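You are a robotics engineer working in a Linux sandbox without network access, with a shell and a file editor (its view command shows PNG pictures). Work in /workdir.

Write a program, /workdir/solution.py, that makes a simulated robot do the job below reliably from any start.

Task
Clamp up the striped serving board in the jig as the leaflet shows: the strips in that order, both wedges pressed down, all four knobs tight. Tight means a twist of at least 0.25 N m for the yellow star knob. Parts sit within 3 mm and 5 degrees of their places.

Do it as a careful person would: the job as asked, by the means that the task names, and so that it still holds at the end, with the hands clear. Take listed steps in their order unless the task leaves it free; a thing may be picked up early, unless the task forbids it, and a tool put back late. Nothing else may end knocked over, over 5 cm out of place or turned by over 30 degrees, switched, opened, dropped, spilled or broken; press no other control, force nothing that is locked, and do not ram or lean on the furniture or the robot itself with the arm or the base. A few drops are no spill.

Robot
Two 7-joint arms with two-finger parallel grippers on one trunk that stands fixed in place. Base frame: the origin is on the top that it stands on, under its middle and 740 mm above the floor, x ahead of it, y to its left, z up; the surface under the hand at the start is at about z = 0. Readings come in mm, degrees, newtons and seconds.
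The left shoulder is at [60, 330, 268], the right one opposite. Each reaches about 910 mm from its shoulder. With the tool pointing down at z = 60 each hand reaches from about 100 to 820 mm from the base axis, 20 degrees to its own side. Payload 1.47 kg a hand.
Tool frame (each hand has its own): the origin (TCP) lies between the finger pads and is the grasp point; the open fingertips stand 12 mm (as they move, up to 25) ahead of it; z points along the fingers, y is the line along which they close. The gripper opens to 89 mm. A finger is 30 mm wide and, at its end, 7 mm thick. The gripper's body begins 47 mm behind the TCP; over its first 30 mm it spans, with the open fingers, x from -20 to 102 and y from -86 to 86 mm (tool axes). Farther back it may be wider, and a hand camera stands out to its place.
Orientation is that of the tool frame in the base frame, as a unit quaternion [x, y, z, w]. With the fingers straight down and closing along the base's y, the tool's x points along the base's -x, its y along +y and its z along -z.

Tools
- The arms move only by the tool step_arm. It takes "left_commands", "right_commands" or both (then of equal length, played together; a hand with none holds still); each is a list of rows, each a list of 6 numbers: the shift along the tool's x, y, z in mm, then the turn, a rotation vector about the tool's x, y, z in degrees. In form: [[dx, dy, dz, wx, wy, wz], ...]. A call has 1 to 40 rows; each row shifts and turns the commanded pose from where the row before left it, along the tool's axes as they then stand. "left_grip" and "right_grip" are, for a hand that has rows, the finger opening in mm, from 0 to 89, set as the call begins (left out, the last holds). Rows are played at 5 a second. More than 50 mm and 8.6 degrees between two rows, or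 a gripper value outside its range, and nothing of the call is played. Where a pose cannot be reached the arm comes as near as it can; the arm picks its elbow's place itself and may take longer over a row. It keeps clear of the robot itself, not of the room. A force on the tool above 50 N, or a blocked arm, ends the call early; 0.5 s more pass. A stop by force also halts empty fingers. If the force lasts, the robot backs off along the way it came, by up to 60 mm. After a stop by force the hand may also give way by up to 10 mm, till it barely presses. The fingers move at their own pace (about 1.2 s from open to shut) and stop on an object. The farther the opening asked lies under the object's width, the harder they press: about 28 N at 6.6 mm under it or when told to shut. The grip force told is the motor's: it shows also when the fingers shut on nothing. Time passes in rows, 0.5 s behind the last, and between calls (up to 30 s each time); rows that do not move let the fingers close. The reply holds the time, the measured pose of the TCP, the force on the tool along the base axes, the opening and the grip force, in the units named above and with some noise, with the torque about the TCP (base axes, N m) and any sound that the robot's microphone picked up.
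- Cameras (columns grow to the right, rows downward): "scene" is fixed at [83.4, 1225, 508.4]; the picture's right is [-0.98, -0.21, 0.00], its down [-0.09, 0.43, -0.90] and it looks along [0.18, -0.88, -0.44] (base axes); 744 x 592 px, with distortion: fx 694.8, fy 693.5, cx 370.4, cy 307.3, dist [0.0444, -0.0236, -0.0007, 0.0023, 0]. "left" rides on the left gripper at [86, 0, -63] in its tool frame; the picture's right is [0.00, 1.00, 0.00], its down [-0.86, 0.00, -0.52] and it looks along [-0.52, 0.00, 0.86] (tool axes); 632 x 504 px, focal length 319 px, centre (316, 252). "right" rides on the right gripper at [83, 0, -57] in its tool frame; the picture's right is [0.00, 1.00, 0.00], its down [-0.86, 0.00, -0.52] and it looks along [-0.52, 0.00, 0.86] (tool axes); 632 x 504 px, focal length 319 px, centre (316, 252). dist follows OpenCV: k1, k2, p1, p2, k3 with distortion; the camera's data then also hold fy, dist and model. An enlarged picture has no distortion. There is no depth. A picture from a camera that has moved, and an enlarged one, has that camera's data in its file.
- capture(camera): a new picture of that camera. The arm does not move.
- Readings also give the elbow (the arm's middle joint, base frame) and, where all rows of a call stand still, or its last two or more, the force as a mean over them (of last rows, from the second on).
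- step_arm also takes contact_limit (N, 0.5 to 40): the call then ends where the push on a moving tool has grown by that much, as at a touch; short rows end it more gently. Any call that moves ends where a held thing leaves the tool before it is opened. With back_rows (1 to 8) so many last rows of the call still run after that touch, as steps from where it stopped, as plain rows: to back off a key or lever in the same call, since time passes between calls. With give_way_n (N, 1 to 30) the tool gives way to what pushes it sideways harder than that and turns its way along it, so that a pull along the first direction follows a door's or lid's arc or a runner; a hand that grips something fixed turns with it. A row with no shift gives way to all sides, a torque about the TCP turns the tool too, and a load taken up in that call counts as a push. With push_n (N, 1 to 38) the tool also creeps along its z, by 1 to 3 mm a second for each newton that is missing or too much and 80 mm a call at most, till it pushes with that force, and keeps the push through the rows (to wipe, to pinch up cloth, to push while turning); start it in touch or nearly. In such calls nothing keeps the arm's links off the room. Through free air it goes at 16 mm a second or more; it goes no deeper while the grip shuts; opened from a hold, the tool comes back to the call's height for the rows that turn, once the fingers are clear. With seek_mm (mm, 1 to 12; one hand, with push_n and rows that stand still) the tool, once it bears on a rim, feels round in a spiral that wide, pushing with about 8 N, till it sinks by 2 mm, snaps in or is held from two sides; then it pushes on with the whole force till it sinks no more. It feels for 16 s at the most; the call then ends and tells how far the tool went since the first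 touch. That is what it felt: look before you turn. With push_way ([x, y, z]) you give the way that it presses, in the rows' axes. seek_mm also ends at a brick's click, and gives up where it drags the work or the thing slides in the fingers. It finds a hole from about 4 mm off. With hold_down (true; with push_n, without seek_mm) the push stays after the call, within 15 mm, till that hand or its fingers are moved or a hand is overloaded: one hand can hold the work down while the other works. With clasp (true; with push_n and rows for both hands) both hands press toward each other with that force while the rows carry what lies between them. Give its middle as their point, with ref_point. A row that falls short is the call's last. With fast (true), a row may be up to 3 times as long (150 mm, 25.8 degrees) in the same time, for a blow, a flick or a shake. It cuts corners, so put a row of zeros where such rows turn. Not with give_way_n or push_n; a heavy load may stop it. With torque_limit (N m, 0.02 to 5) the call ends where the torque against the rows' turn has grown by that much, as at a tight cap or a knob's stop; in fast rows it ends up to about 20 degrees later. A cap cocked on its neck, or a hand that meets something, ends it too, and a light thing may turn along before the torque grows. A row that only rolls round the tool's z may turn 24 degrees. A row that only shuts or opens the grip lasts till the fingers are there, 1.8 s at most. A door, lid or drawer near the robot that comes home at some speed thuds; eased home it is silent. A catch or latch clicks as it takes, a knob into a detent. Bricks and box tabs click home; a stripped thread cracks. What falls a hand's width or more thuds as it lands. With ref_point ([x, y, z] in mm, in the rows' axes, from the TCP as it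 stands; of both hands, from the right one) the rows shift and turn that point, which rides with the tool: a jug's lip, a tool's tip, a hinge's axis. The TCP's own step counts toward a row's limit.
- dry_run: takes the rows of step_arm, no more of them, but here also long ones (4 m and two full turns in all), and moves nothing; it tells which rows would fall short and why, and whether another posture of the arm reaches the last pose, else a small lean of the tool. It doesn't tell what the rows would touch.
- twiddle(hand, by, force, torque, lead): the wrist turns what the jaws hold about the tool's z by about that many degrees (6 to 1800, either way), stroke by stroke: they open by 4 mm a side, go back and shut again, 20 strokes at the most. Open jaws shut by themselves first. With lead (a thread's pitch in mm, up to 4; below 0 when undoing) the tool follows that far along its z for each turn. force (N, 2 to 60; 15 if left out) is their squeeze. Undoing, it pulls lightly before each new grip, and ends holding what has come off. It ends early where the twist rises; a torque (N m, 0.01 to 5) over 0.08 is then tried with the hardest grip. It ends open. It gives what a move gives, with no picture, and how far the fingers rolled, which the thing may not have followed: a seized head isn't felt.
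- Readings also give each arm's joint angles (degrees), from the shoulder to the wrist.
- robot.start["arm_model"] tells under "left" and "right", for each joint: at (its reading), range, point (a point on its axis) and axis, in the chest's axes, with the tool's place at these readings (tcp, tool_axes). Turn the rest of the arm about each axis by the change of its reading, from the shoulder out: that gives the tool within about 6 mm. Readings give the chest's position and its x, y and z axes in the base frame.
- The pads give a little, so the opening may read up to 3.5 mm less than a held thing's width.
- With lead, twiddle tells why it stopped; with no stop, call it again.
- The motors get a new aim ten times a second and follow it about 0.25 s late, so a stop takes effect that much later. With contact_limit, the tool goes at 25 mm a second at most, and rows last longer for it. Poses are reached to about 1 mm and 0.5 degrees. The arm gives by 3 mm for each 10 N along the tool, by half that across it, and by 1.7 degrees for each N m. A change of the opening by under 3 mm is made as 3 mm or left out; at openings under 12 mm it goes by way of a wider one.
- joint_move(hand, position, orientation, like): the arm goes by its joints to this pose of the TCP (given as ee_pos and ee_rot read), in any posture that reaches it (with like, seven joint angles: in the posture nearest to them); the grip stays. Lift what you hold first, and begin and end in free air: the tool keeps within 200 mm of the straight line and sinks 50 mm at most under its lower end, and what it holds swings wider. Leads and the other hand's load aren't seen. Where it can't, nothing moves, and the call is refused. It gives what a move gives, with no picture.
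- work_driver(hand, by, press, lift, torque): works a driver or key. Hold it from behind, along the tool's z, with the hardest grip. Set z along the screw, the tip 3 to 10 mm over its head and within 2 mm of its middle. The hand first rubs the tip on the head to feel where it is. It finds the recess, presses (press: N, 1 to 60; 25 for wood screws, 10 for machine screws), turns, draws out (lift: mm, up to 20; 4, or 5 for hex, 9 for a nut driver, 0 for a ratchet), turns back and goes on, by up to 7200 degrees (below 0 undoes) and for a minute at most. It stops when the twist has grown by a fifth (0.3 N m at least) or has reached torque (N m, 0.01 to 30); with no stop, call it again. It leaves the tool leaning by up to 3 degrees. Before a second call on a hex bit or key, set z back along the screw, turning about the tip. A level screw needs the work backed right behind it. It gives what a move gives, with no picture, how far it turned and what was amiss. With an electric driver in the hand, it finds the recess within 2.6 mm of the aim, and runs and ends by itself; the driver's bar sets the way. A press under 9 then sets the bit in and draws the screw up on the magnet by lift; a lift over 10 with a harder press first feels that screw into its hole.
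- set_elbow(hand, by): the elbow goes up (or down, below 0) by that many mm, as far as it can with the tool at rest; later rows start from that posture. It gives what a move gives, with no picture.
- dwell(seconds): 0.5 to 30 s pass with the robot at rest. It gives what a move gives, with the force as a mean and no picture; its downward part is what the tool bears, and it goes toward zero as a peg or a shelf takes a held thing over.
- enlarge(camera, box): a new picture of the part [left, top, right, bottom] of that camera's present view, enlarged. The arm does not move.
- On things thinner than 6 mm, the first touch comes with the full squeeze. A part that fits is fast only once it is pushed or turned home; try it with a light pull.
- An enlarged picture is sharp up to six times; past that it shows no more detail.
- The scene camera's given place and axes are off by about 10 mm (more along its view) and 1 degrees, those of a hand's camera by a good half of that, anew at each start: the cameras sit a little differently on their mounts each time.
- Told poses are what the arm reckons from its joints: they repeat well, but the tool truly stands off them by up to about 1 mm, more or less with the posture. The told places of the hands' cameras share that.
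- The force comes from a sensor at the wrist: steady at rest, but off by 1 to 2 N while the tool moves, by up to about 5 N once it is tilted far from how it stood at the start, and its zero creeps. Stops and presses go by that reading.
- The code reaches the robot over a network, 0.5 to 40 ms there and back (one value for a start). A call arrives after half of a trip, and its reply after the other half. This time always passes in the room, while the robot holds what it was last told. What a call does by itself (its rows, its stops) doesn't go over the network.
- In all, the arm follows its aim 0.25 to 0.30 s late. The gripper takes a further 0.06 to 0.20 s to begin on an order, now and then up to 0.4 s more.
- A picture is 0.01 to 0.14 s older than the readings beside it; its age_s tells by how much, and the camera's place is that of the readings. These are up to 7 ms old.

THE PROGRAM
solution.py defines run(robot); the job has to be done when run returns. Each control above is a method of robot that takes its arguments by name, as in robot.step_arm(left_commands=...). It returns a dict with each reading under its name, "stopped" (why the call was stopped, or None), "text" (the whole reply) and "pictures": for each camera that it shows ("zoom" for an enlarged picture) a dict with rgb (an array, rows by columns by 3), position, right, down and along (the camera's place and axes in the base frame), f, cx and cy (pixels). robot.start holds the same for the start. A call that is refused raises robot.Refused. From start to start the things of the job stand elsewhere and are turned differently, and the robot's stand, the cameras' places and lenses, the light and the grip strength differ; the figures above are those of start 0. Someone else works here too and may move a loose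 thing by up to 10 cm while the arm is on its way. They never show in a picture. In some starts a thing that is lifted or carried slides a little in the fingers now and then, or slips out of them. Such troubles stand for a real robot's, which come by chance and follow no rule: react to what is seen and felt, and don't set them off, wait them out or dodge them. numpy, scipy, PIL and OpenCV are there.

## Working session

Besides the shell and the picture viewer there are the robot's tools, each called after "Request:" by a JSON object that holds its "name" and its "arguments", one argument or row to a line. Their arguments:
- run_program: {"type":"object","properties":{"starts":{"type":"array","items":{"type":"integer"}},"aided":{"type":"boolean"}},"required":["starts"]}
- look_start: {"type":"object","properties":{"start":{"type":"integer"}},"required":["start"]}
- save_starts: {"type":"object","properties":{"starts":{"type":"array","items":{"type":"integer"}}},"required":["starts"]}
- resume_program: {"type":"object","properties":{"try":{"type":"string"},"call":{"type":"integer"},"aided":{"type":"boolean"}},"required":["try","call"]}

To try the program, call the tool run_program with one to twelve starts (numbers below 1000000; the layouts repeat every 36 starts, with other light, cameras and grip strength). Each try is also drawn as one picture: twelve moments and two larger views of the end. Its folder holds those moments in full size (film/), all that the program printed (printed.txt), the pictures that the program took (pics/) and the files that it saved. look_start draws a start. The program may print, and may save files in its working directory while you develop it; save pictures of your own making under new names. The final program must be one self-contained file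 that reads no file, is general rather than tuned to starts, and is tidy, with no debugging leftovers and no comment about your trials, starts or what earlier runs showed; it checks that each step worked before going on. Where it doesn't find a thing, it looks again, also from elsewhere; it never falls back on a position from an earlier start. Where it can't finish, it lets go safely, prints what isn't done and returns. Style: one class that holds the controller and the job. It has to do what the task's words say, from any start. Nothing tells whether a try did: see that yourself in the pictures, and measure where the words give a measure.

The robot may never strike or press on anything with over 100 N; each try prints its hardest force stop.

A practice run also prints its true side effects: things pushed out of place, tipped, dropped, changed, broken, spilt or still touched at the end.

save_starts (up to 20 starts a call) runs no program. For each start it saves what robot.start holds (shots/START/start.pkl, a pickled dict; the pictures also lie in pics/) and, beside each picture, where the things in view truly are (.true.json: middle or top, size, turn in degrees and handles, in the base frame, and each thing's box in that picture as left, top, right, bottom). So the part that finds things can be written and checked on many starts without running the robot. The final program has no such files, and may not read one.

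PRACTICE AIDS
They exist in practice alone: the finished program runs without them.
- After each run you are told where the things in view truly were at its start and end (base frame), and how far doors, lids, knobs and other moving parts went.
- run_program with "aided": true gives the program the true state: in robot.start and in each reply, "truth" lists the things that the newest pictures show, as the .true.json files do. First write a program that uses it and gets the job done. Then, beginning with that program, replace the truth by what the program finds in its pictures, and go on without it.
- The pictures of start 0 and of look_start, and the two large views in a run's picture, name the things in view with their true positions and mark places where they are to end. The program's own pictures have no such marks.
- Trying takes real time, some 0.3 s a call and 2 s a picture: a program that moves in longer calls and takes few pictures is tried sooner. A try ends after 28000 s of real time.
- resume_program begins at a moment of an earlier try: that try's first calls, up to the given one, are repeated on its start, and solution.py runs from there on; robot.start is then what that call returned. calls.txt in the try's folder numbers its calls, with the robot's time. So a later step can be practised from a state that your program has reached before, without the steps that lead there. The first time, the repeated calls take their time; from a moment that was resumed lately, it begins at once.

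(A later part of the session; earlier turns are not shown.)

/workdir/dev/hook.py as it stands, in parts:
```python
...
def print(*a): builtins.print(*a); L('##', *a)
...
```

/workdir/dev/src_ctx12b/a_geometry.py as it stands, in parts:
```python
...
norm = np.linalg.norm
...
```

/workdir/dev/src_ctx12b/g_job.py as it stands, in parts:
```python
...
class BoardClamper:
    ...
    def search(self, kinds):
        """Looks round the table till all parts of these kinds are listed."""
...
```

Request:
{"name": "run_program", "arguments": {
  "starts": [100,101,102,103,104,105,106,107,108,109,110,111]
}}

```text
start 100: the program ran to its end; ended at 1930 s after 1068 calls; force stops 0; side effects: none; picture: runs/041_start100/film.png
truly, at the start (base frame, mm): clamping jig middle [426.0, -32.0, 40.0], turned -163.0 degrees; cherry strip middle [318.0, 258.0, 13.0], turned 2.0 degrees; narrow maple strip middle [377.0, -227.0, 13.0], turned -2.0 degrees; walnut strip middle [347.0, 168.0, 13.0], turned 2.0 degrees; wide maple strip middle [366.0, 314.0, 13.0], turned 0.0 degrees; walnut strip middle [307.0, 384.0, 13.0], turned -176.0 degrees; narrow maple strip middle [370.0, 205.0, 13.0], turned 0.0 degrees; cherry strip middle [428.0, -297.0, 13.0], turned 180.0 degrees; pressure bar middle [396.0, -338.0, 22.0], turned 0.0 degrees; wedge middle [80.0, 81.0, 7.0], turned 120.0 degrees; oak clamping bar middle [439.0, -415.0, 9.0], turned -96.0 degrees; wedge middle [192.0, 16.0, 7.0], turned 153.0 degrees; oak clamping bar middle [406.0, -567.0, 9.0], turned -104.0 degrees; yellow star knob middle [119.0, -41.0, 11.0], turned 105.0 degrees; yellow star knob middle [174.0, 92.0, 11.0], turned 40.0 degrees; yellow star knob middle [70.0, -157.0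, 11.0], turned 166.0 degrees
truly, at the end (base frame, mm): clamping jig middle [426.0, -32.0, 40.0], turned -163.0 degrees; cherry strip middle [450.0, -110.0, 40.0], turned -163.0 degrees; narrow maple strip middle [444.0, -92.0, 40.0], turned 17.0 degrees; walnut strip middle [439.0, -77.0, 40.0], turned 17.0 degrees; wide maple strip middle [433.0, -54.0, 40.0], turned 17.0 degrees; walnut strip middle [426.0, -32.0, 40.0], turned -163.0 degrees; narrow maple strip middle [422.0, -17.0, 40.0], turned 17.0 degrees; cherry strip middle [416.0, 1.0, 40.0], turned -163.0 degrees; pressure bar middle [409.0, 22.0, 50.0], turned 17.0 degrees; wedge middle [452.0, 57.0, 59.0], turned -163.0 degrees; oak clamping bar middle [334.0, -60.0, 62.0], turned -164.0 degrees; wedge middle [356.0, 28.0, 59.0], turned -163.0 degrees; oak clamping bar middle [519.0, -4.0, 62.0], turned 16.0 degrees; yellow star knob middle [365.0, -163.0, 82.0], turned 180.0 degrees; yellow star knob middle [550.0, -108.0, 82.0], turned 16.0 degrees; yellow star knob middle [488.0, 99.0, 82.0], turned -62.0 degrees

start 101: the program ran to its end; ended at 2342 s after 1298 calls; force stops 0; side effects: none; picture: runs/041_start101/film.png
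truly, at the start (base frame, mm): clamping jig middle [387.0, -50.0, 40.0], turned -90.0 degrees; cherry strip middle [370.0, 260.0, 13.0], turned 0.0 degrees; narrow maple strip middle [390.0, -233.0, 13.0], turned 3.0 degrees; walnut strip middle [342.0, 155.0, 13.0], turned -2.0 degrees; wide maple strip middle [355.0, 308.0, 13.0], turned 2.0 degrees; walnut strip middle [411.0, 397.0, 13.0], turned 7.0 degrees; narrow maple strip middle [314.0, 202.0, 13.0], turned 176.0 degrees; cherry strip middle [341.0, -315.0, 13.0], turned -7.0 degrees; pressure bar middle [395.0, -375.0, 22.0], turned -3.0 degrees; wedge middle [190.0, -76.0, 7.0], turned 166.0 degrees; oak clamping bar middle [408.0, -427.0, 9.0], turned -90.0 degrees; wedge middle [435.0, -542.0, 7.0], turned 58.0 degrees; oak clamping bar middle [370.0, -475.0, 9.0], turned -90.0 degrees; yellow star knob middle [88.0, 125.0, 11.0], turned 30.0 degrees; yellow star knob middle [75.0, -67.0, 11.0], turned 33.0 degrees; yellow star knob middle [136.0, 47.0, 11.0], turned 8.0 degrees
truly, at the end (base frame, mm): clamping jig middle [387.0, -50.0, 40.0], turned -90.0 degrees; cherry strip middle [352.0, -50.0, 41.0], turned 90.0 degrees; narrow maple strip middle [371.0, -50.0, 41.0], turned -90.0 degrees; walnut strip middle [433.0, -50.0, 40.0], turned 90.0 degrees; wide maple strip middle [410.0, -50.0, 40.0], turned -90.0 degrees; walnut strip middle [387.0, -50.0, 41.0], turned 90.0 degrees; narrow maple strip middle [449.0, -49.0, 40.0], turned 90.0 degrees; cherry strip middle [468.0, -49.0, 40.0], turned -90.0 degrees; pressure bar middle [330.0, -49.0, 50.0], turned -90.0 degrees; wedge middle [309.0, -99.0, 59.0], turned -90.0 degrees; oak clamping bar middle [387.0, -146.0, 62.0], turned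 90.0 degrees; wedge middle [309.0, 1.0, 59.0], turned -90.0 degrees; oak clamping bar middle [387.0, 48.0, 62.0], turned -90.0 degrees; yellow star knob middle [279.0, 47.0, 82.0], turned 166.0 degrees; yellow star knob middle [495.0, -147.0, 82.0], turned 34.0 degrees; yellow star knob middle [495.0, 47.0, 82.0], turned 146.0 degrees
Setting a wedge: the wedge doesn't go in.
Setting a wedge: something lies in the way.
Setting a wedge: something lies in the way.
Setting a wedge: something lies in the way.
Setting a wedge: something lies in the way.
Laying an oak bar: the part slipped out of the fingers.

start 102: the program ran to its end; ended at 2305 s after 1244 calls; force stops 0; side effects: none; picture: runs/041_start102/film.png
truly, at the start (base frame, mm): clamping jig middle [387.0, -50.0, 40.0], turned -90.0 degrees; cherry strip middle [387.0, 255.0, 13.0], turned 6.0 degrees; narrow maple strip middle [378.0, -243.0, 13.0], turned 9.0 degrees; walnut strip middle [406.0, 135.0, 13.0], turned -3.0 degrees; wide maple strip middle [313.0, 468.0, 13.0], turned 154.0 degrees; walnut strip middle [370.0, 370.0, 13.0], turned 0.0 degrees; narrow maple strip middle [302.0, 192.0, 13.0], turned -4.0 degrees; cherry strip middle [386.0, -312.0, 13.0], turned 1.0 degrees; pressure bar middle [404.0, -365.0, 22.0], turned 6.0 degrees; wedge middle [205.0, -317.0, 7.0], turned 144.0 degrees; oak clamping bar middle [450.0, -422.0, 9.0], turned -89.0 degrees; wedge middle [207.0, -74.0, 7.0], turned 38.0 degrees; oak clamping bar middle [406.0, -546.0, 9.0], turned 76.0 degrees; yellow star knob middle [205.0, -5.0, 11.0], turned -98.0 degrees; yellow star knob middle [184.0, 335.0, 11.0], turned -50.0 degrees; yellow star knob middle [133.0, 144.0, 11.0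], turned 26.0 degrees
truly, at the end (base frame, mm): clamping jig middle [388.0, -49.0, 40.0], turned -90.0 degrees; cherry strip middle [469.0, -49.0, 40.0], turned -90.0 degrees; narrow maple strip middle [372.0, -51.0, 40.0], turned 90.0 degrees; walnut strip middle [434.0, -50.0, 40.0], turned -90.0 degrees; wide maple strip middle [411.0, -50.0, 40.0], turned -90.0 degrees; walnut strip middle [388.0, -50.0, 40.0], turned 90.0 degrees; narrow maple strip middle [450.0, -48.0, 40.0], turned -90.0 degrees; cherry strip middle [353.0, -49.0, 40.0], turned 90.0 degrees; pressure bar middle [331.0, -49.0, 50.0], turned 90.0 degrees; wedge middle [310.0, 1.0, 59.0], turned -90.0 degrees; oak clamping bar middle [388.0, 48.0, 62.0], turned -90.0 degrees; wedge middle [310.0, -100.0, 59.0], turned -90.0 degrees; oak clamping bar middle [389.0, -147.0, 62.0], turned 91.0 degrees; yellow star knob middle [496.0, 48.0, 82.0], turned -146.0 degrees; yellow star knob middle [496.0, -146.0, 82.0], turned -66.0 degrees; yellow star knob middle [280.0, 47.0, 82.0], turned 71.0 degrees
Laying strip 4: the part slipped out of the fingers.
Laying strip 6: the narrow maple strip isn't where it was seen.
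Laying strip 6: the narrow maple strip isn't where it was seen.
Starting a knob: the fingers didn't shut on the knob.

start 103: the program ran to its end; ended at 2000 s after 1097 calls; force stops 0; side effects: none; picture: runs/041_start103/film.png
truly, at the start (base frame, mm): clamping jig middle [387.0, -50.0, 40.0], turned -90.0 degrees; cherry strip middle [375.0, 254.0, 13.0], turned 4.0 degrees; narrow maple strip middle [339.0, -250.0, 13.0], turned -178.0 degrees; walnut strip middle [349.0, 149.0, 13.0], turned -3.0 degrees; wide maple strip middle [368.0, 310.0, 13.0], turned -1.0 degrees; walnut strip middle [401.0, 414.0, 13.0], turned 24.0 degrees; narrow maple strip middle [338.0, 208.0, 13.0], turned -1.0 degrees; cherry strip middle [376.0, -297.0, 13.0], turned -4.0 degrees; pressure bar middle [351.0, -350.0, 22.0], turned 0.0 degrees; wedge middle [129.0, -235.0, 7.0], turned 91.0 degrees; oak clamping bar middle [291.0, -409.0, 9.0], turned -92.0 degrees; wedge middle [139.0, -114.0, 7.0], turned 122.0 degrees; oak clamping bar middle [344.0, -515.0, 9.0], turned -65.0 degrees; yellow star knob middle [202.0, 316.0, 11.0], turned -47.0 degrees; yellow star knob middle [145.0, 199.0, 11.0], turned -135.0 degrees; yellow star knob middle [192.0, -30.0, 11.0], turned -126.0 degrees
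truly, at the end (base frame, mm): clamping jig middle [388.0, -49.0, 40.0], turned -90.0 degrees; cherry strip middle [468.0, -48.0, 40.0], turned 90.0 degrees; narrow maple strip middle [372.0, -50.0, 40.0], turned -90.0 degrees; walnut strip middle [434.0, -49.0, 40.0], turned 90.0 degrees; wide maple strip middle [411.0, -49.0, 40.0], turned -90.0 degrees; walnut strip middle [388.0, -50.0, 40.0], turned 90.0 degrees; narrow maple strip middle [450.0, -49.0, 40.0], turned 90.0 degrees; cherry strip middle [353.0, -50.0, 40.0], turned 90.0 degrees; pressure bar middle [331.0, -49.0, 50.0], turned 90.0 degrees; wedge middle [309.0, 0.0, 59.0], turned -90.0 degrees; oak clamping bar middle [388.0, -146.0, 62.0], turned -90.0 degrees; wedge middle [310.0, -100.0, 59.0], turned -90.0 degrees; oak clamping bar middle [387.0, 48.0, 62.0], turned 90.0 degrees; yellow star knob middle [496.0, -146.0, 82.0], turned 150.0 degrees; yellow star knob middle [495.0, 48.0, 82.0], turned 66.0 degrees; yellow star knob middle [279.0, 47.0, 82.0], turned 173.0 degrees

start 104: the program ran to its end; ended at 1998 s after 1092 calls; force stops 0; side effects: none; picture: runs/041_start104/film.png
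truly, at the start (base frame, mm): clamping jig middle [319.0, -17.0, 40.0], turned 89.0 degrees; cherry strip middle [305.0, 316.0, 13.0], turned -2.0 degrees; narrow maple strip middle [332.0, -205.0, 13.0], turned -3.0 degrees; walnut strip middle [95.0, 75.0, 13.0], turned 81.0 degrees; wide maple strip middle [326.0, 369.0, 13.0], turned -1.0 degrees; walnut strip middle [347.0, 480.0, 13.0], turned -172.0 degrees; narrow maple strip middle [121.0, 230.0, 13.0], turned -2.0 degrees; cherry strip middle [421.0, -281.0, 13.0], turned 166.0 degrees; pressure bar middle [339.0, -519.0, 22.0], turned -168.0 degrees; wedge middle [335.0, 254.0, 7.0], turned 6.0 degrees; oak clamping bar middle [392.0, -360.0, 9.0], turned -89.0 degrees; wedge middle [81.0, -132.0, 7.0], turned -46.0 degrees; oak clamping bar middle [271.0, -429.0, 9.0], turned -91.0 degrees; yellow star knob middle [407.0, 262.0, 11.0], turned -175.0 degrees; yellow star knob middle [169.0, 178.0, 11.0], turned 71.0 degrees; yellow star knob middle [225.0, -329.0, 11.0], turned 152.0 degrees
truly, at the end (base frame, mm): clamping jig middle [319.0, -16.0, 40.0], turned 89.0 degrees; cherry strip middle [354.0, -17.0, 41.0], turned -91.0 degrees; narrow maple strip middle [257.0, -14.0, 40.0], turned 89.0 degrees; walnut strip middle [273.0, -16.0, 40.0], turned -91.0 degrees; wide maple strip middle [296.0, -17.0, 40.0], turned -91.0 degrees; walnut strip middle [319.0, -16.0, 40.0], turned 89.0 degrees; narrow maple strip middle [335.0, -15.0, 40.0], turned 89.0 degrees; cherry strip middle [238.0, -14.0, 40.0], turned -91.0 degrees; pressure bar middle [376.0, -16.0, 50.0], turned -91.0 degrees; wedge middle [396.0, -67.0, 59.0], turned 89.0 degrees; oak clamping bar middle [318.0, -114.0, 62.0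], turned -91.0 degrees; wedge middle [398.0, 33.0, 59.0], turned 89.0 degrees; oak clamping bar middle [320.0, 81.0, 62.0], turned 88.0 degrees; yellow star knob middle [429.0, 79.0, 82.0], turned 180.0 degrees; yellow star knob middle [209.0, -111.0, 82.0], turned -90.0 degrees; yellow star knob middle [213.0, 83.0, 82.0], turned -66.0 degrees
Laying strip 7: the part slipped out of the fingers.

start 105: the program ran to its end; ended at 2252 s after 1231 calls; force stops 0; side effects: none; picture: runs/041_start105/film.png
truly, at the start (base frame, mm): clamping jig middle [421.0, -47.0, 40.0], turned 73.0 degrees; cherry strip middle [420.0, 247.0, 13.0], turned -2.0 degrees; narrow maple strip middle [409.0, -271.0, 13.0], turned -3.0 degrees; walnut strip middle [370.0, 155.0, 13.0], turned 0.0 degrees; wide maple strip middle [353.0, 312.0, 13.0], turned 0.0 degrees; walnut strip middle [384.0, 402.0, 13.0], turned 6.0 degrees; narrow maple strip middle [275.0, 202.0, 13.0], turned -180.0 degrees; cherry strip middle [389.0, -317.0, 13.0], turned 0.0 degrees; pressure bar middle [358.0, -358.0, 22.0], turned 1.0 degrees; wedge middle [200.0, -339.0, 7.0], turned 4.0 degrees; oak clamping bar middle [207.0, -423.0, 9.0], turned 91.0 degrees; wedge middle [146.0, -107.0, 7.0], turned -156.0 degrees; oak clamping bar middle [195.0, -563.0, 9.0], turned 63.0 degrees; yellow star knob middle [64.0, 69.0, 11.0], turned 93.0 degrees; yellow star knob middle [121.0, -226.0, 11.0], turned 168.0 degrees; yellow star knob middle [155.0, 25.0, 11.0], turned 98.0 degrees
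truly, at the end (base frame, mm): clamping jig middle [421.0, -47.0, 40.0], turned 73.0 degrees; cherry strip middle [343.0, -23.0, 40.0], turned -107.0 degrees; narrow maple strip middle [436.0, -52.0, 40.0], turned 73.0 degrees; walnut strip middle [377.0, -32.0, 40.0], turned 73.0 degrees; wide maple strip middle [399.0, -40.0, 40.0], turned -107.0 degrees; walnut strip middle [421.0, -47.0, 40.0], turned -107.0 degrees; narrow maple strip middle [362.0, -29.0, 40.0], turned -107.0 degrees; cherry strip middle [454.0, -57.0, 40.0], turned 73.0 degrees; pressure bar middle [475.0, -63.0, 50.0], turned 73.0 degrees; wedge middle [481.0, -117.0, 59.0], turned 73.0 degrees; oak clamping bar middle [448.0, 45.0, 62.0], turned -107.0 degrees; wedge middle [510.0, -22.0, 59.0], turned 73.0 degrees; oak clamping bar middle [393.0, -140.0, 62.0], turned 73.0 degrees; yellow star knob middle [552.0, 14.0, 82.0], turned -147.0 degrees; yellow star knob middle [346.0, 77.0, 82.0], turned -103.0 degrees; yellow star knob middle [495.0, -172.0, 82.0], turned 174.0 degrees
Laying strip 3: the fingers didn't shut on the walnut strip.

start 106: the program ran to its end; ended at 2322 s after 1212 calls; force stops 1, the hardest at 50 N; side effects: none; picture: runs/041_start106/film.png
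truly, at the start (base frame, mm): clamping jig middle [437.0, 297.0, 40.0], turned 177.0 degrees; cherry strip middle [306.0, 557.0, 13.0], turned -2.0 degrees; narrow maple strip middle [370.0, 40.0, 13.0], turned 0.0 degrees; walnut strip middle [392.0, 460.0, 13.0], turned -1.0 degrees; wide maple strip middle [334.0, 613.0, 13.0], turned 4.0 degrees; walnut strip middle [489.0, 666.0, 13.0], turned 178.0 degrees; narrow maple strip middle [374.0, 498.0, 13.0], turned 1.0 degrees; cherry strip middle [385.0, 94.0, 13.0], turned -7.0 degrees; pressure bar middle [394.0, -5.0, 22.0], turned -6.0 degrees; oak clamping bar middle [385.0, -106.0, 9.0], turned -88.0 degrees; wedge middle [53.0, 132.0, 7.0], turned 69.0 degrees; oak clamping bar middle [342.0, -223.0, 9.0], turned 111.0 degrees; yellow star knob middle [179.0, 422.0, 11.0], turned 149.0 degrees; yellow star knob middle [148.0, 500.0, 11.0], turned -90.0 degrees; yellow star knob middle [174.0, 263.0, 11.0], turned 150.0 degrees; wedge stand middle [210.0, 125.0, 15.0], turned -90.0 degrees
truly, at the end (base frame, mm): clamping jig middle [438.0, 297.0, 40.0], turned 176.0 degrees; cherry strip middle [441.0, 332.0, 40.0], turned -4.0 degrees; narrow maple strip middle [435.0, 235.0, 40.0], turned 176.0 degrees; walnut strip middle [438.0, 297.0, 40.0], turned -4.0 degrees; wide maple strip middle [436.0, 274.0, 40.0], turned -4.0 degrees; walnut strip middle [435.0, 251.0, 40.0], turned 176.0 degrees; narrow maple strip middle [439.0, 313.0, 40.0], turned -4.0 degrees; cherry strip middle [434.0, 216.0, 40.0], turned 176.0 degrees; pressure bar middle [442.0, 354.0, 50.0], turned -4.0 degrees; wedge middle [394.0, 378.0, 59.0], turned 176.0 degrees; oak clamping bar middle [341.0, 302.0, 62.0], turned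 176.0 degrees; wedge middle [494.0, 372.0, 59.0], turned 176.0 degrees; oak clamping bar middle [536.0, 291.0, 62.0], turned -4.0 degrees; yellow star knob middle [348.0, 411.0, 82.0], turned 25.0 degrees; yellow star knob middle [528.0, 184.0, 82.0], turned -58.0 degrees; yellow star knob middle [334.0, 196.0, 82.0], turned -94.0 degrees
Laying strip 4: the part slipped out of the fingers.

start 107: the program ran to its end; ended at 2176 s after 1168 calls; force stops 0; side effects: none; picture: runs/041_start107/film.png
truly, at the start (base frame, mm): clamping jig middle [387.0, -50.0, 40.0], turned -90.0 degrees; cherry strip middle [410.0, 257.0, 13.0], turned -178.0 degrees; narrow maple strip middle [373.0, -240.0, 13.0], turned -3.0 degrees; walnut strip middle [355.0, 144.0, 13.0], turned 1.0 degrees; wide maple strip middle [448.0, 496.0, 13.0], turned -18.0 degrees; walnut strip middle [512.0, 327.0, 13.0], turned 177.0 degrees; narrow maple strip middle [349.0, 202.0, 13.0], turned -2.0 degrees; cherry strip middle [289.0, -298.0, 13.0], turned -2.0 degrees; pressure bar middle [315.0, -357.0, 22.0], turned -6.0 degrees; wedge middle [85.0, -125.0, 7.0], turned 114.0 degrees; oak clamping bar middle [411.0, -428.0, 9.0], turned -88.0 degrees; wedge middle [212.0, -44.0, 7.0], turned 5.0 degrees; oak clamping bar middle [274.0, -524.0, 9.0], turned -75.0 degrees; yellow star knob middle [134.0, 35.0, 11.0], turned 154.0 degrees; yellow star knob middle [106.0, 135.0, 11.0], turned 65.0 degrees; yellow star knob middle [104.0, -48.0, 11.0], turned 30.0 degrees
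truly, at the end (base frame, mm): clamping jig middle [387.0, -50.0, 40.0], turned -90.0 degrees; cherry strip middle [468.0, -49.0, 40.0], turned 90.0 degrees; narrow maple strip middle [371.0, -51.0, 40.0], turned 90.0 degrees; walnut strip middle [433.0, -50.0, 40.0], turned -90.0 degrees; wide maple strip middle [410.0, -51.0, 40.0], turned -90.0 degrees; walnut strip middle [387.0, -51.0, 40.0], turned 90.0 degrees; narrow maple strip middle [449.0, -49.0, 40.0], turned 90.0 degrees; cherry strip middle [352.0, -51.0, 40.0], turned 90.0 degrees; pressure bar middle [330.0, -50.0, 50.0], turned 90.0 degrees; wedge middle [309.0, 0.0, 59.0], turned -90.0 degrees; oak clamping bar middle [385.0, 48.0, 62.0], turned 90.0 degrees; wedge middle [309.0, -100.0, 59.0], turned -90.0 degrees; oak clamping bar middle [387.0, -146.0, 62.0], turned -90.0 degrees; yellow star knob middle [495.0, 47.0, 82.0], turned -149.0 degrees; yellow star knob middle [279.0, 47.0, 82.0], turned -13.0 degrees; yellow star knob middle [279.0, -147.0, 82.0], turned 105.0 degrees

start 108: the program ran to its end; ended at 2462 s after 1389 calls; force stops 1, the hardest at 50 N; side effects: none; picture: runs/041_start108/film.png
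truly, at the start (base frame, mm): clamping jig middle [387.0, 200.0, 40.0], turned -90.0 degrees; cherry strip middle [368.0, 503.0, 13.0], turned 4.0 degrees; narrow maple strip middle [416.0, 11.0, 13.0], turned -1.0 degrees; walnut strip middle [483.0, 406.0, 13.0], turned 0.0 degrees; wide maple strip middle [432.0, 579.0, 13.0], turned -9.0 degrees; walnut strip middle [274.0, 700.0, 13.0], turned -20.0 degrees; narrow maple strip middle [357.0, 449.0, 13.0], turned 0.0 degrees; cherry strip middle [412.0, -57.0, 13.0], turned -2.0 degrees; pressure bar middle [389.0, -115.0, 22.0], turned 5.0 degrees; wedge middle [163.0, 21.0, 7.0], turned 20.0 degrees; oak clamping bar middle [347.0, -175.0, 9.0], turned 90.0 degrees; wedge middle [104.0, -1.0, 7.0], turned -24.0 degrees; oak clamping bar middle [449.0, -289.0, 9.0], turned -112.0 degrees; yellow star knob middle [140.0, 117.0, 11.0], turned 166.0 degrees; yellow star knob middle [212.0, 339.0, 11.0], turned -106.0 degrees; yellow star knob middle [87.0, 217.0, 11.0], turned -177.0 degrees
truly, at the end (base frame, mm): clamping jig middle [387.0, 200.0, 40.0], turned -90.0 degrees; cherry strip middle [352.0, 201.0, 41.0], turned -90.0 degrees; narrow maple strip middle [449.0, 202.0, 40.0], turned -90.0 degrees; walnut strip middle [387.0, 202.0, 40.0], turned -90.0 degrees; wide maple strip middle [410.0, 200.0, 40.0], turned 90.0 degrees; walnut strip middle [433.0, 200.0, 40.0], turned -90.0 degrees; narrow maple strip middle [371.0, 201.0, 40.0], turned -90.0 degrees; cherry strip middle [468.0, 201.0, 40.0], turned -90.0 degrees; pressure bar middle [330.0, 200.0, 50.0], turned 90.0 degrees; wedge middle [309.0, 251.0, 59.0], turned -90.0 degrees; oak clamping bar middle [388.0, 297.0, 62.0], turned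 90.0 degrees; wedge middle [309.0, 151.0, 59.0], turned -90.0 degrees; oak clamping bar middle [388.0, 105.0, 62.0], turned 90.0 degrees; yellow star knob middle [279.0, 297.0, 82.0], turned 39.0 degrees; yellow star knob middle [496.0, 104.0, 82.0], turned 53.0 degrees; yellow star knob middle [280.0, 103.0, 82.0], turned 111.0 degrees
Laying strip 2: the narrow maple strip isn't where it was seen.
Setting a wedge: the wedge doesn't go in.
Laying an oak bar: the oak bar doesn't go in.

start 109: the program ran to its end; ended at 1984 s after 1091 calls; force stops 0; side effects: none; picture: runs/041_start109/film.png
truly, at the start (base frame, mm): clamping jig middle [427.0, 17.0, 40.0], turned -176.0 degrees; cherry strip middle [375.0, 348.0, 13.0], turned -2.0 degrees; narrow maple strip middle [370.0, -163.0, 13.0], turned -7.0 degrees; walnut strip middle [456.0, 228.0, 13.0], turned 12.0 degrees; wide maple strip middle [335.0, 425.0, 13.0], turned -5.0 degrees; walnut strip middle [416.0, 493.0, 13.0], turned -3.0 degrees; narrow maple strip middle [433.0, 293.0, 13.0], turned -1.0 degrees; cherry strip middle [353.0, -442.0, 13.0], turned 173.0 degrees; pressure bar middle [326.0, -237.0, 22.0], turned 1.0 degrees; wedge middle [163.0, 46.0, 7.0], turned -48.0 degrees; oak clamping bar middle [359.0, -314.0, 9.0], turned -95.0 degrees; wedge middle [143.0, -201.0, 7.0], turned 47.0 degrees; oak clamping bar middle [365.0, -373.0, 9.0], turned -88.0 degrees; yellow star knob middle [217.0, 180.0, 11.0], turned 178.0 degrees; yellow star knob middle [232.0, 251.0, 11.0], turned -20.0 degrees; yellow star knob middle [209.0, 119.0, 11.0], turned 108.0 degrees
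truly, at the end (base frame, mm): clamping jig middle [427.0, 18.0, 40.0], turned -176.0 degrees; cherry strip middle [425.0, 52.0, 41.0], turned 4.0 degrees; narrow maple strip middle [432.0, -44.0, 40.0], turned 4.0 degrees; walnut strip middle [430.0, -28.0, 40.0], turned -176.0 degrees; wide maple strip middle [429.0, -5.0, 40.0], turned 4.0 degrees; walnut strip middle [428.0, 18.0, 40.0], turned 4.0 degrees; narrow maple strip middle [426.0, 33.0, 40.0], turned 4.0 degrees; cherry strip middle [433.0, -63.0, 40.0], turned -176.0 degrees; pressure bar middle [422.0, 74.0, 50.0], turned 4.0 degrees; wedge middle [372.0, 92.0, 59.0], turned -176.0 degrees; oak clamping bar middle [524.0, 25.0, 62.0], turned 4.0 degrees; wedge middle [471.0, 99.0, 59.0], turned -176.0 degrees; oak clamping bar middle [330.0, 11.0, 62.0], turned 4.0 degrees; yellow star knob middle [516.0, 132.0, 82.0], turned 92.0 degrees; yellow star knob middle [322.0, 118.0, 82.0], turned 89.0 degrees; yellow star knob middle [531.0, -83.0, 82.0], turned -85.0 degrees

start 110: the program ran to its end; ended at 2054 s after 1111 calls; force stops 0; side effects: none; picture: runs/041_start110/film.png
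truly, at the start (base frame, mm): clamping jig middle [387.0, 150.0, 40.0], turned -90.0 degrees; cherry strip middle [356.0, 461.0, 13.0], turned 0.0 degrees; narrow maple strip middle [451.0, -47.0, 13.0], turned -6.0 degrees; walnut strip middle [366.0, 346.0, 13.0], turned -1.0 degrees; wide maple strip middle [243.0, 527.0, 13.0], turned -7.0 degrees; walnut strip middle [480.0, 631.0, 13.0], turned -180.0 degrees; narrow maple strip middle [388.0, 399.0, 13.0], turned -3.0 degrees; cherry strip middle [370.0, -110.0, 13.0], turned 0.0 degrees; pressure bar middle [395.0, -158.0, 22.0], turned 175.0 degrees; wedge middle [262.0, -247.0, 7.0], turned 178.0 degrees; oak clamping bar middle [437.0, -228.0, 9.0], turned 84.0 degrees; wedge middle [196.0, -122.0, 7.0], turned 52.0 degrees; oak clamping bar middle [472.0, -342.0, 9.0], turned -71.0 degrees; yellow star knob middle [103.0, 100.0, 11.0], turned -171.0 degrees; yellow star knob middle [101.0, 194.0, 11.0], turned 160.0 degrees; yellow star knob middle [140.0, -114.0, 11.0], turned 170.0 degrees
truly, at the end (base frame, mm): clamping jig middle [389.0, 149.0, 40.0], turned -90.0 degrees; cherry strip middle [354.0, 150.0, 40.0], turned 90.0 degrees; narrow maple strip middle [451.0, 151.0, 40.0], turned 90.0 degrees; walnut strip middle [389.0, 149.0, 40.0], turned -90.0 degrees; wide maple strip middle [412.0, 150.0, 40.0], turned -90.0 degrees; walnut strip middle [435.0, 150.0, 40.0], turned -90.0 degrees; narrow maple strip middle [373.0, 150.0, 40.0], turned 90.0 degrees; cherry strip middle [470.0, 151.0, 40.0], turned 90.0 degrees; pressure bar middle [332.0, 150.0, 50.0], turned -90.0 degrees; wedge middle [311.0, 99.0, 59.0], turned -90.0 degrees; oak clamping bar middle [388.0, 247.0, 62.0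], turned -90.0 degrees; wedge middle [310.0, 199.0, 59.0], turned -90.0 degrees; oak clamping bar middle [390.0, 53.0, 62.0], turned 90.0 degrees; yellow star knob middle [280.0, 246.0, 82.0], turned -69.0 degrees; yellow star knob middle [281.0, 52.0, 82.0], turned 161.0 degrees; yellow star knob middle [496.0, 247.0, 82.0], turned 124.0 degrees
Setting a wedge: the wedge isn't where it was seen.

start 111: the program ran to its end; ended at 2296 s after 1226 calls; force stops 0; side effects: none; picture: runs/041_start111/film.png
truly, at the start (base frame, mm): clamping jig middle [387.0, 150.0, 40.0], turned -90.0 degrees; cherry strip middle [345.0, 452.0, 13.0], turned 3.0 degrees; narrow maple strip middle [398.0, -32.0, 13.0], turned 5.0 degrees; walnut strip middle [342.0, 350.0, 13.0], turned 2.0 degrees; wide maple strip middle [446.0, 524.0, 13.0], turned 8.0 degrees; walnut strip middle [371.0, 600.0, 13.0], turned 177.0 degrees; narrow maple strip middle [273.0, 389.0, 13.0], turned 178.0 degrees; cherry strip middle [400.0, -91.0, 13.0], turned 5.0 degrees; pressure bar middle [356.0, -159.0, 22.0], turned -6.0 degrees; oak clamping bar middle [432.0, -217.0, 9.0], turned -87.0 degrees; oak clamping bar middle [316.0, -318.0, 9.0], turned -79.0 degrees; yellow star knob middle [160.0, 310.0, 11.0], turned 22.0 degrees; yellow star knob middle [56.0, 154.0, 11.0], turned 51.0 degrees; yellow star knob middle [157.0, 119.0, 11.0], turned -130.0 degrees; yellow star knob middle [141.0, -17.0, 11.0], turned 35.0 degrees; serving board leaflet middle [691.0, 89.0, 133.0], turned -86.0 degrees
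truly, at the end (base frame, mm): clamping jig middle [388.0, 149.0, 40.0], turned -90.0 degrees; cherry strip middle [353.0, 150.0, 41.0], turned -90.0 degrees; narrow maple strip middle [450.0, 150.0, 40.0], turned -90.0 degrees; walnut strip middle [388.0, 149.0, 41.0], turned 90.0 degrees; wide maple strip middle [411.0, 149.0, 40.0], turned 90.0 degrees; walnut strip middle [434.0, 149.0, 40.0], turned -90.0 degrees; narrow maple strip middle [372.0, 150.0, 41.0], turned 90.0 degrees; cherry strip middle [469.0, 150.0, 40.0], turned -90.0 degrees; pressure bar middle [331.0, 150.0, 50.0], turned 90.0 degrees; wedge middle [310.0, 201.0, 59.0], turned -90.0 degrees; oak clamping bar middle [389.0, 246.0, 62.0], turned 89.0 degrees; wedge middle [309.0, 100.0, 59.0], turned -90.0 degrees; oak clamping bar middle [387.0, 53.0, 62.0], turned -91.0 degrees; yellow star knob middle [495.0, 52.0, 82.0], turned -119.0 degrees; yellow star knob middle [279.0, 53.0, 82.0], turned -3.0 degrees; yellow star knob middle [280.0, 247.0, 82.0], turned -25.0 degrees
```

```bash
cd /workdir; cmp solution.py dev/final_v1.py && echo same; ls runs/041_start101; ls runs/041_start101/film; ls runs/041_start101/pics | tail -4; tail -5 runs/041_start101/calls.txt | cut -c1-300; cat runs/041_start101/printed.txt
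```

```text
same
calls.txt
film
film.png
pics
printed.txt
solution.py
00_0s.png
01_44s.png
02_110s.png
03_230s.png
04_354s.png
05_542s.png
06_742s.png
07_916s.png
08_1128s.png
09_1553s.png
10_1925s.png
11_2342s.png
956_left.json
956_left.png
966_left.json
966_left.png
1294 2333.1 s joint_move
1295 2335.4 s joint_move
1296 2337.8 s joint_move
1297 2340.1 s joint_move
1298 2342.1 s step_arm
Setting a wedge: the wedge doesn't go in.
Setting a wedge: something lies in the way.
Setting a wedge: something lies in the way.
Setting a wedge: something lies in the way.
Setting a wedge: something lies in the way.
Laying an oak bar: the part slipped out of the fingers.
```

View /workdir/runs/041_start101/film.png

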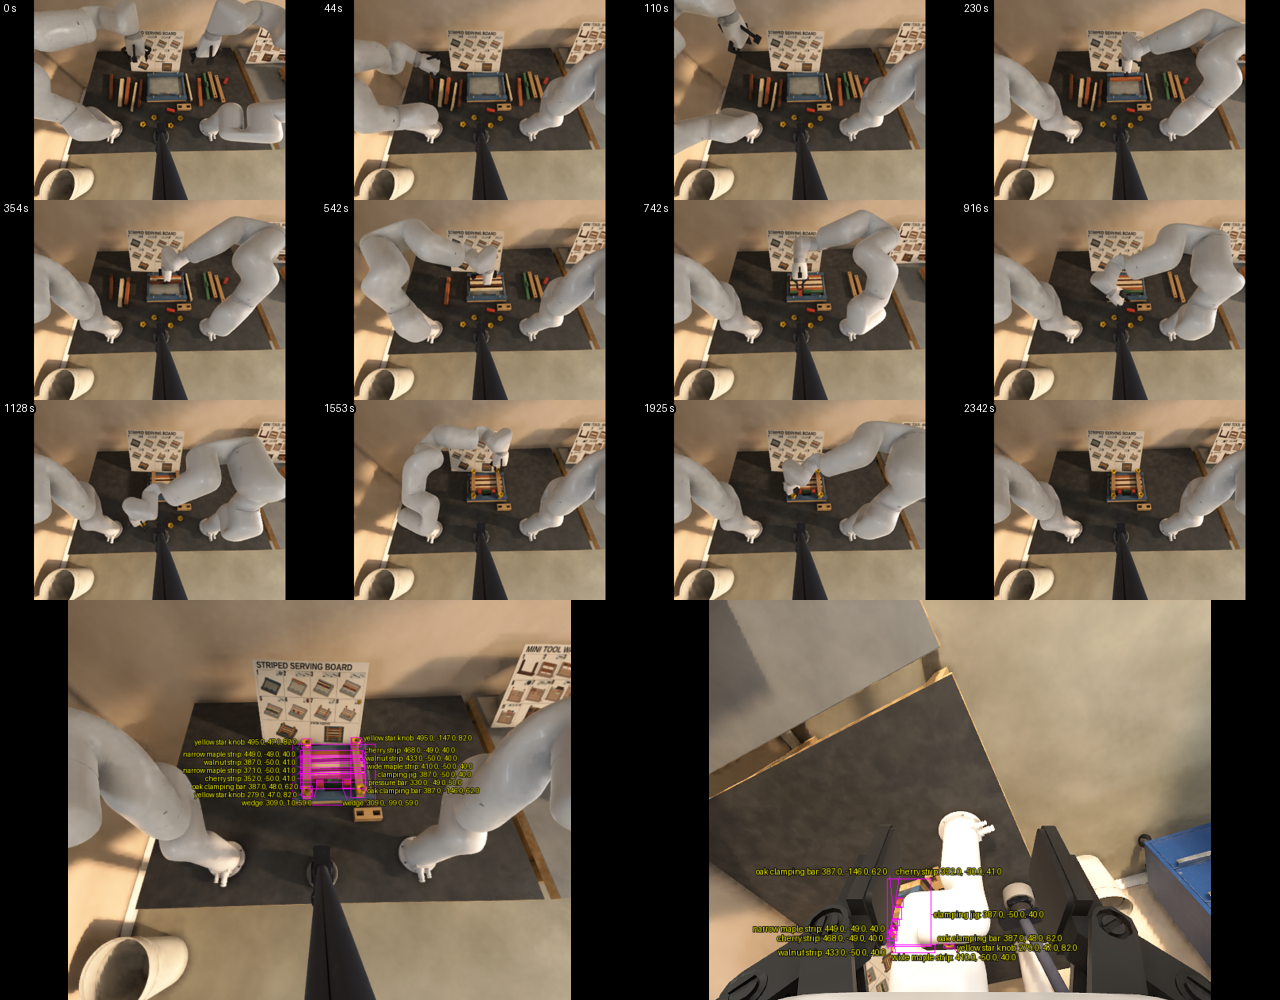

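```bash
cd /workdir; cat > /tmp/m.py <<'E'
import numpy as np
# jig x,y,yaw | cherry narrow walnut wide walnut narrow cherry PB wedge oak wedge oak knob knob knob (x,y)
D={100:"426 -32 -163 450 -110 444 -92 439 -77 433 -54 426 -32 422 -17 416 1 409 22 452 57 334 -60 356 28 519 -4 365 -163 550 -108 488 99",
101:"387 -50 -90 352 -50 371 -50 433 -50 410 -50 387 -50 449 -49 468 -49 330 -49 309 -99 387 -146 309 1 387 48 279 47 495 -147 495 47",
102:"388 -49 -90 469 -49 372 -51 434 -50 411 -50 388 -50 450 -48 353 -49 331 -49 310 1 388 48 310 -100 389 -147 496 48 496 -146 280 47",
103:"388 -49 -90 468 -48 372 -50 434 -49 411 -49 388 -50 450 -49 353 -50 331 -49 309 0 388 -146 310 -100 387 48 496 -146 495 48 279 47",
104:"319 -16 89 354 -17 257 -14 273 -16 296 -17 319 -16 335 -15 238 -14 376 -16 396 -67 318 -114 398 33 320 81 429 79 209 -111 213 83",
105:"421 -47 73 343 -23 436 -52 377 -32 399 -40 421 -47 362 -29 454 -57 475 -63 481 -117 448 45 510 -22 393 -140 552 14 346 77 495 -172",
106:"438 297 176 441 332 435 235 438 297 436 274 435 251 439 313 434 216 442 354 394 378 341 302 494 372 536 291 348 411 528 184 334 196",
107:"387 -50 -90 468 -49 371 -51 433 -50 410 -51 387 -51 449 -49 352 -51 330 -50 309 0 385 48 309 -100 387 -146 495 47 279 47 279 -147",
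108:"387 200 -90 352 201 449 202 387 202 410 200 433 200 371 201 468 201 330 200 309 251 388 297 309 151 388 105 279 297 496 104 280 103",
109:"427 18 -176 425 52 432 -44 430 -28 429 -5 428 18 426 33 433 -63 422 74 372 92 524 25 471 99 330 11 516 132 322 118 531 -83",
110:"389 149 -90 354 150 451 151 389 149 412 150 435 150 373 150 470 151 332 150 311 99 388 247 310 199 390 53 280 246 281 52 496 247",
111:"388 149 -90 353 150 450 150 388 149 411 149 434 149 372 150 469 150 331 150 310 201 389 246 309 100 387 53 495 52 279 53 280 247"}
P=dict(c=[(0,81),(0,-35)],n=[(0,62),(0,-16)],w=[(0,46),(0,0)],W=[(0,23)],p=[(0,-57)],e=[(50,-78.5),(-50,-78.5)],o=[(96,0),(-96,0)],k=[(x,y) for x in(96,-96) for y in(108,-108)])
for s,t in D.items():
    v=np.array(t.split(),float); a=np.radians(v[2]); R=np.array([[np.cos(a),-np.sin(a)],[np.sin(a),np.cos(a)]])
    L=(v[3:].reshape(-1,2)-v[:2])@R; out=[]; used=set()
    for k,p in zip('cnwWwncpeoeokkk',L):
        d=np.linalg.norm(np.array(P[k])-p,axis=1); out.append(d.min()); used.add((k,d.argmin()))
    print(s,len(used),'worst strip %.1f bar %.1f wedge %.1f oak %.1f knob %.1f'%(max(out[:7]),out[7],max(out[8],out[10]),max(out[9],out[11]),max(out[12:])))
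E
python3 /tmp/m.py; python3 - <<'E'
import glob,cv2,numpy as np,re
rows=[]
for s in range(100,112):
    fs=sorted(glob.glob(f'runs/041_start{s}/pics/*.png'),key=lambda f:int(re.search(r'/(\d+)_',f[10:]).group(1)))
    calls=[l.split() for l in open(f'runs/041_start{s}/calls.txt')]
    tw=[int(c[0]) for c in calls if c[-1]=='twiddle']
    num=lambda f:int(re.search(r'/(\d+)_',f[10:]).group(1))
    after=[]
    for t in tw:
        f=next((f for f in fs if 0<num(f)-t<=5),None)
        if f and f not in after: after.append(f)
    print(s,len(tw),'twiddles',len(after),'looks')
    ims=[cv2.resize(cv2.imread(f)[40:380,110:520],(190,158),interpolation=cv2.INTER_AREA) for f in after[-4:]]
    cv2.putText(ims[0],str(s),(2,14),0,.55,(255,0,255),2); rows.append(np.hstack(ims))
cv2.imwrite('/tmp/a.jpg',np.vstack([np.hstack(rows[i:i+2]) for i in range(0,12,2)]))
E
```

```text
100 15 worst strip 1.1 bar 0.6 wedge 1.3 oak 1.2 knob 1.8
101 15 worst strip 1.0 bar 1.0 wedge 1.1 oak 2.0 knob 1.0
102 15 worst strip 2.0 bar 0.0 wedge 1.1 oak 2.2 knob 1.0
103 15 worst strip 1.4 bar 0.0 wedge 1.1 oak 1.4 knob 1.4
104 15 worst strip 1.4 bar 1.0 wedge 0.7 oak 2.1 knob 1.2
105 15 worst strip 1.6 bar 0.8 wedge 0.9 oak 1.2 knob 2.0
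106 15 worst strip 1.7 bar 0.1 wedge 0.9 oak 2.3 knob 2.3
107 15 worst strip 1.0 bar 0.0 wedge 0.5 oak 2.8 knob 1.0
108 15 worst strip 2.0 bar 0.0 wedge 1.1 oak 1.4 knob 1.4
109 15 worst strip 1.0 bar 1.3 wedge 0.9 oak 1.3 knob 2.0
110 15 worst strip 2.0 bar 1.0 wedge 0.5 oak 2.2 knob 2.2
111 15 worst strip 1.0 bar 1.0 wedge 2.1 oak 1.4 knob 2.0
100 13 twiddles 3 looks
101 19 twiddles 10 looks
102 21 twiddles 8 looks
103 13 twiddles 4 looks
104 12 twiddles 1 looks
105 19 twiddles 10 looks
106 24 twiddles 12 looks
107 21 twiddles 12 looks
108 17 twiddles 2 looks
109 17 twiddles 7 looks
110 15 twiddles 4 looks
111 19 twiddles 6 looksTraceback (most recent call last):
  File "<stdin>", line 15, in <module>
    return _nx.concatenate(arrs, 0, dtype=dtype, casting=casting)
           ~~~~~~~~~~~~~~~^^^^^^^^^^^^^^^^^^^^^^^^^^^^^^^^^^^^^^^
ValueError: all the input array dimensions except for the concatenation axis must match exactly, but along dimension 1, the array at index 0 has size 1330 and the array at index 1 has size 1520
```

View /tmp/a.jpg

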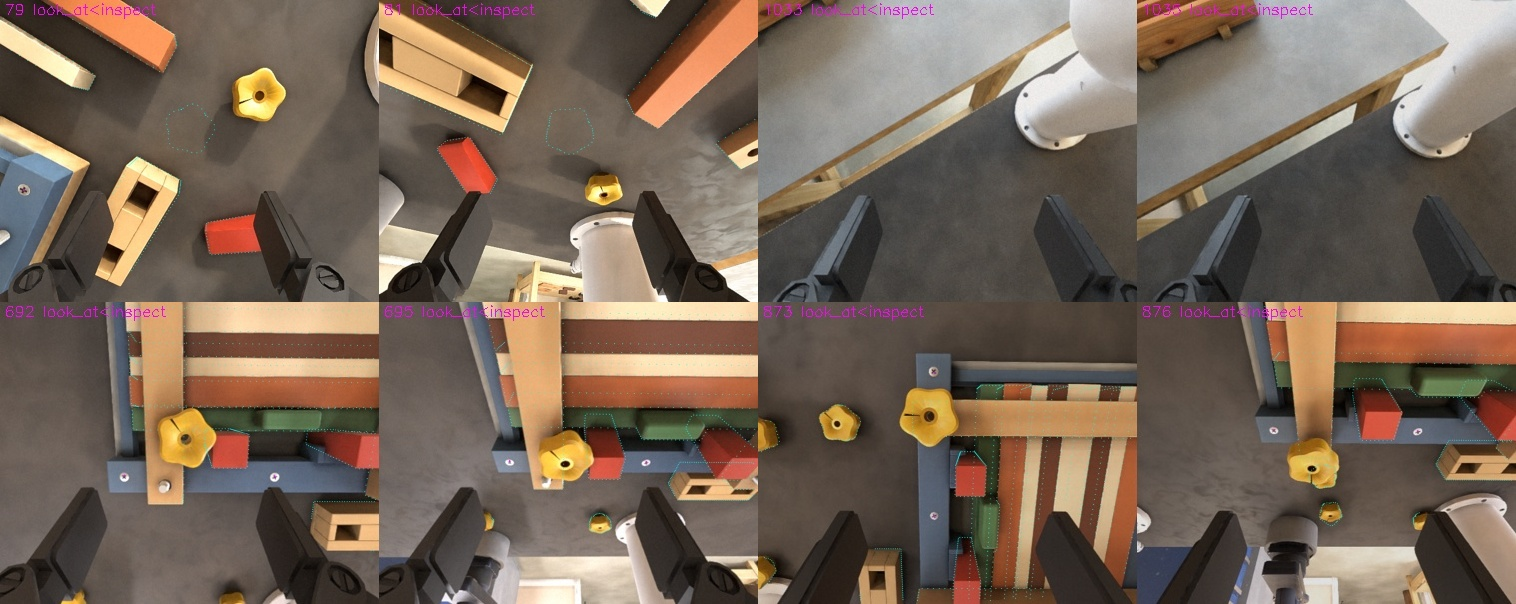

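```bash
cd /workdir; python3 - <<'E'
import glob,cv2,numpy as np,re
ims=[]
for s in range(100,112):
    im=cv2.imread(sorted(glob.glob(f'runs/041_start{s}/film/*.png'))[-1]); h=cv2.cvtColor(im,cv2.COLOR_BGR2HSV)
    m=((h[...,0]>16)&(h[...,0]<32)&(h[...,1]>185)&(h[...,2]>90)).astype(np.float32)
    y,x=np.unravel_index(cv2.blur(m,(101,101)).argmax(),m.shape); ys,xs=np.nonzero(m); k=(abs(ys-y)<70)&(abs(xs-x)<70); y,x=(ys[k].min()+ys[k].max())/2,(xs[k].min()+xs[k].max())/2
    c=cv2.resize(cv2.getRectSubPix(im,(170,150),(float(x),float(y))),(380,335),interpolation=cv2.INTER_CUBIC)
    cv2.putText(c,str(s),(4,20),0,.7,(255,0,255),2); ims.append(c)
    calls=[l.split() for l in open(f'runs/041_start{s}/calls.txt')]
    tw=[i for i,c in enumerate(calls) if c[-1]=='twiddle']
    ends=sum(any(c[-1]=='capture' for c in calls[i+1:i+6]) and not any(c[-1]=='twiddle' for c in calls[i+1:i+6]) for i in tw)
    print(s,im.shape,'twiddles',len(tw),'ended on torque',ends,'pics',len(glob.glob(f'runs/041_start{s}/pics/*.png')))
cv2.imwrite('/tmp/c.jpg',np.vstack([np.hstack(ims[i:i+4]) for i in range(0,12,4)]))
E
```

```text
100 (400, 640, 3) twiddles 13 ended on torque 8 pics 131
101 (400, 640, 3) twiddles 19 ended on torque 16 pics 154
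102 (400, 640, 3) twiddles 21 ended on torque 16 pics 165
103 (400, 640, 3) twiddles 13 ended on torque 8 pics 133
104 (400, 640, 3) twiddles 12 ended on torque 8 pics 139
105 (400, 640, 3) twiddles 19 ended on torque 16 pics 154
106 (400, 640, 3) twiddles 24 ended on torque 16 pics 156
107 (400, 640, 3) twiddles 21 ended on torque 16 pics 150
108 (400, 640, 3) twiddles 17 ended on torque 12 pics 153
109 (400, 640, 3) twiddles 17 ended on torque 12 pics 140
110 (400, 640, 3) twiddles 15 ended on torque 8 pics 140
111 (400, 640, 3) twiddles 19 ended on torque 12 pics 146
```

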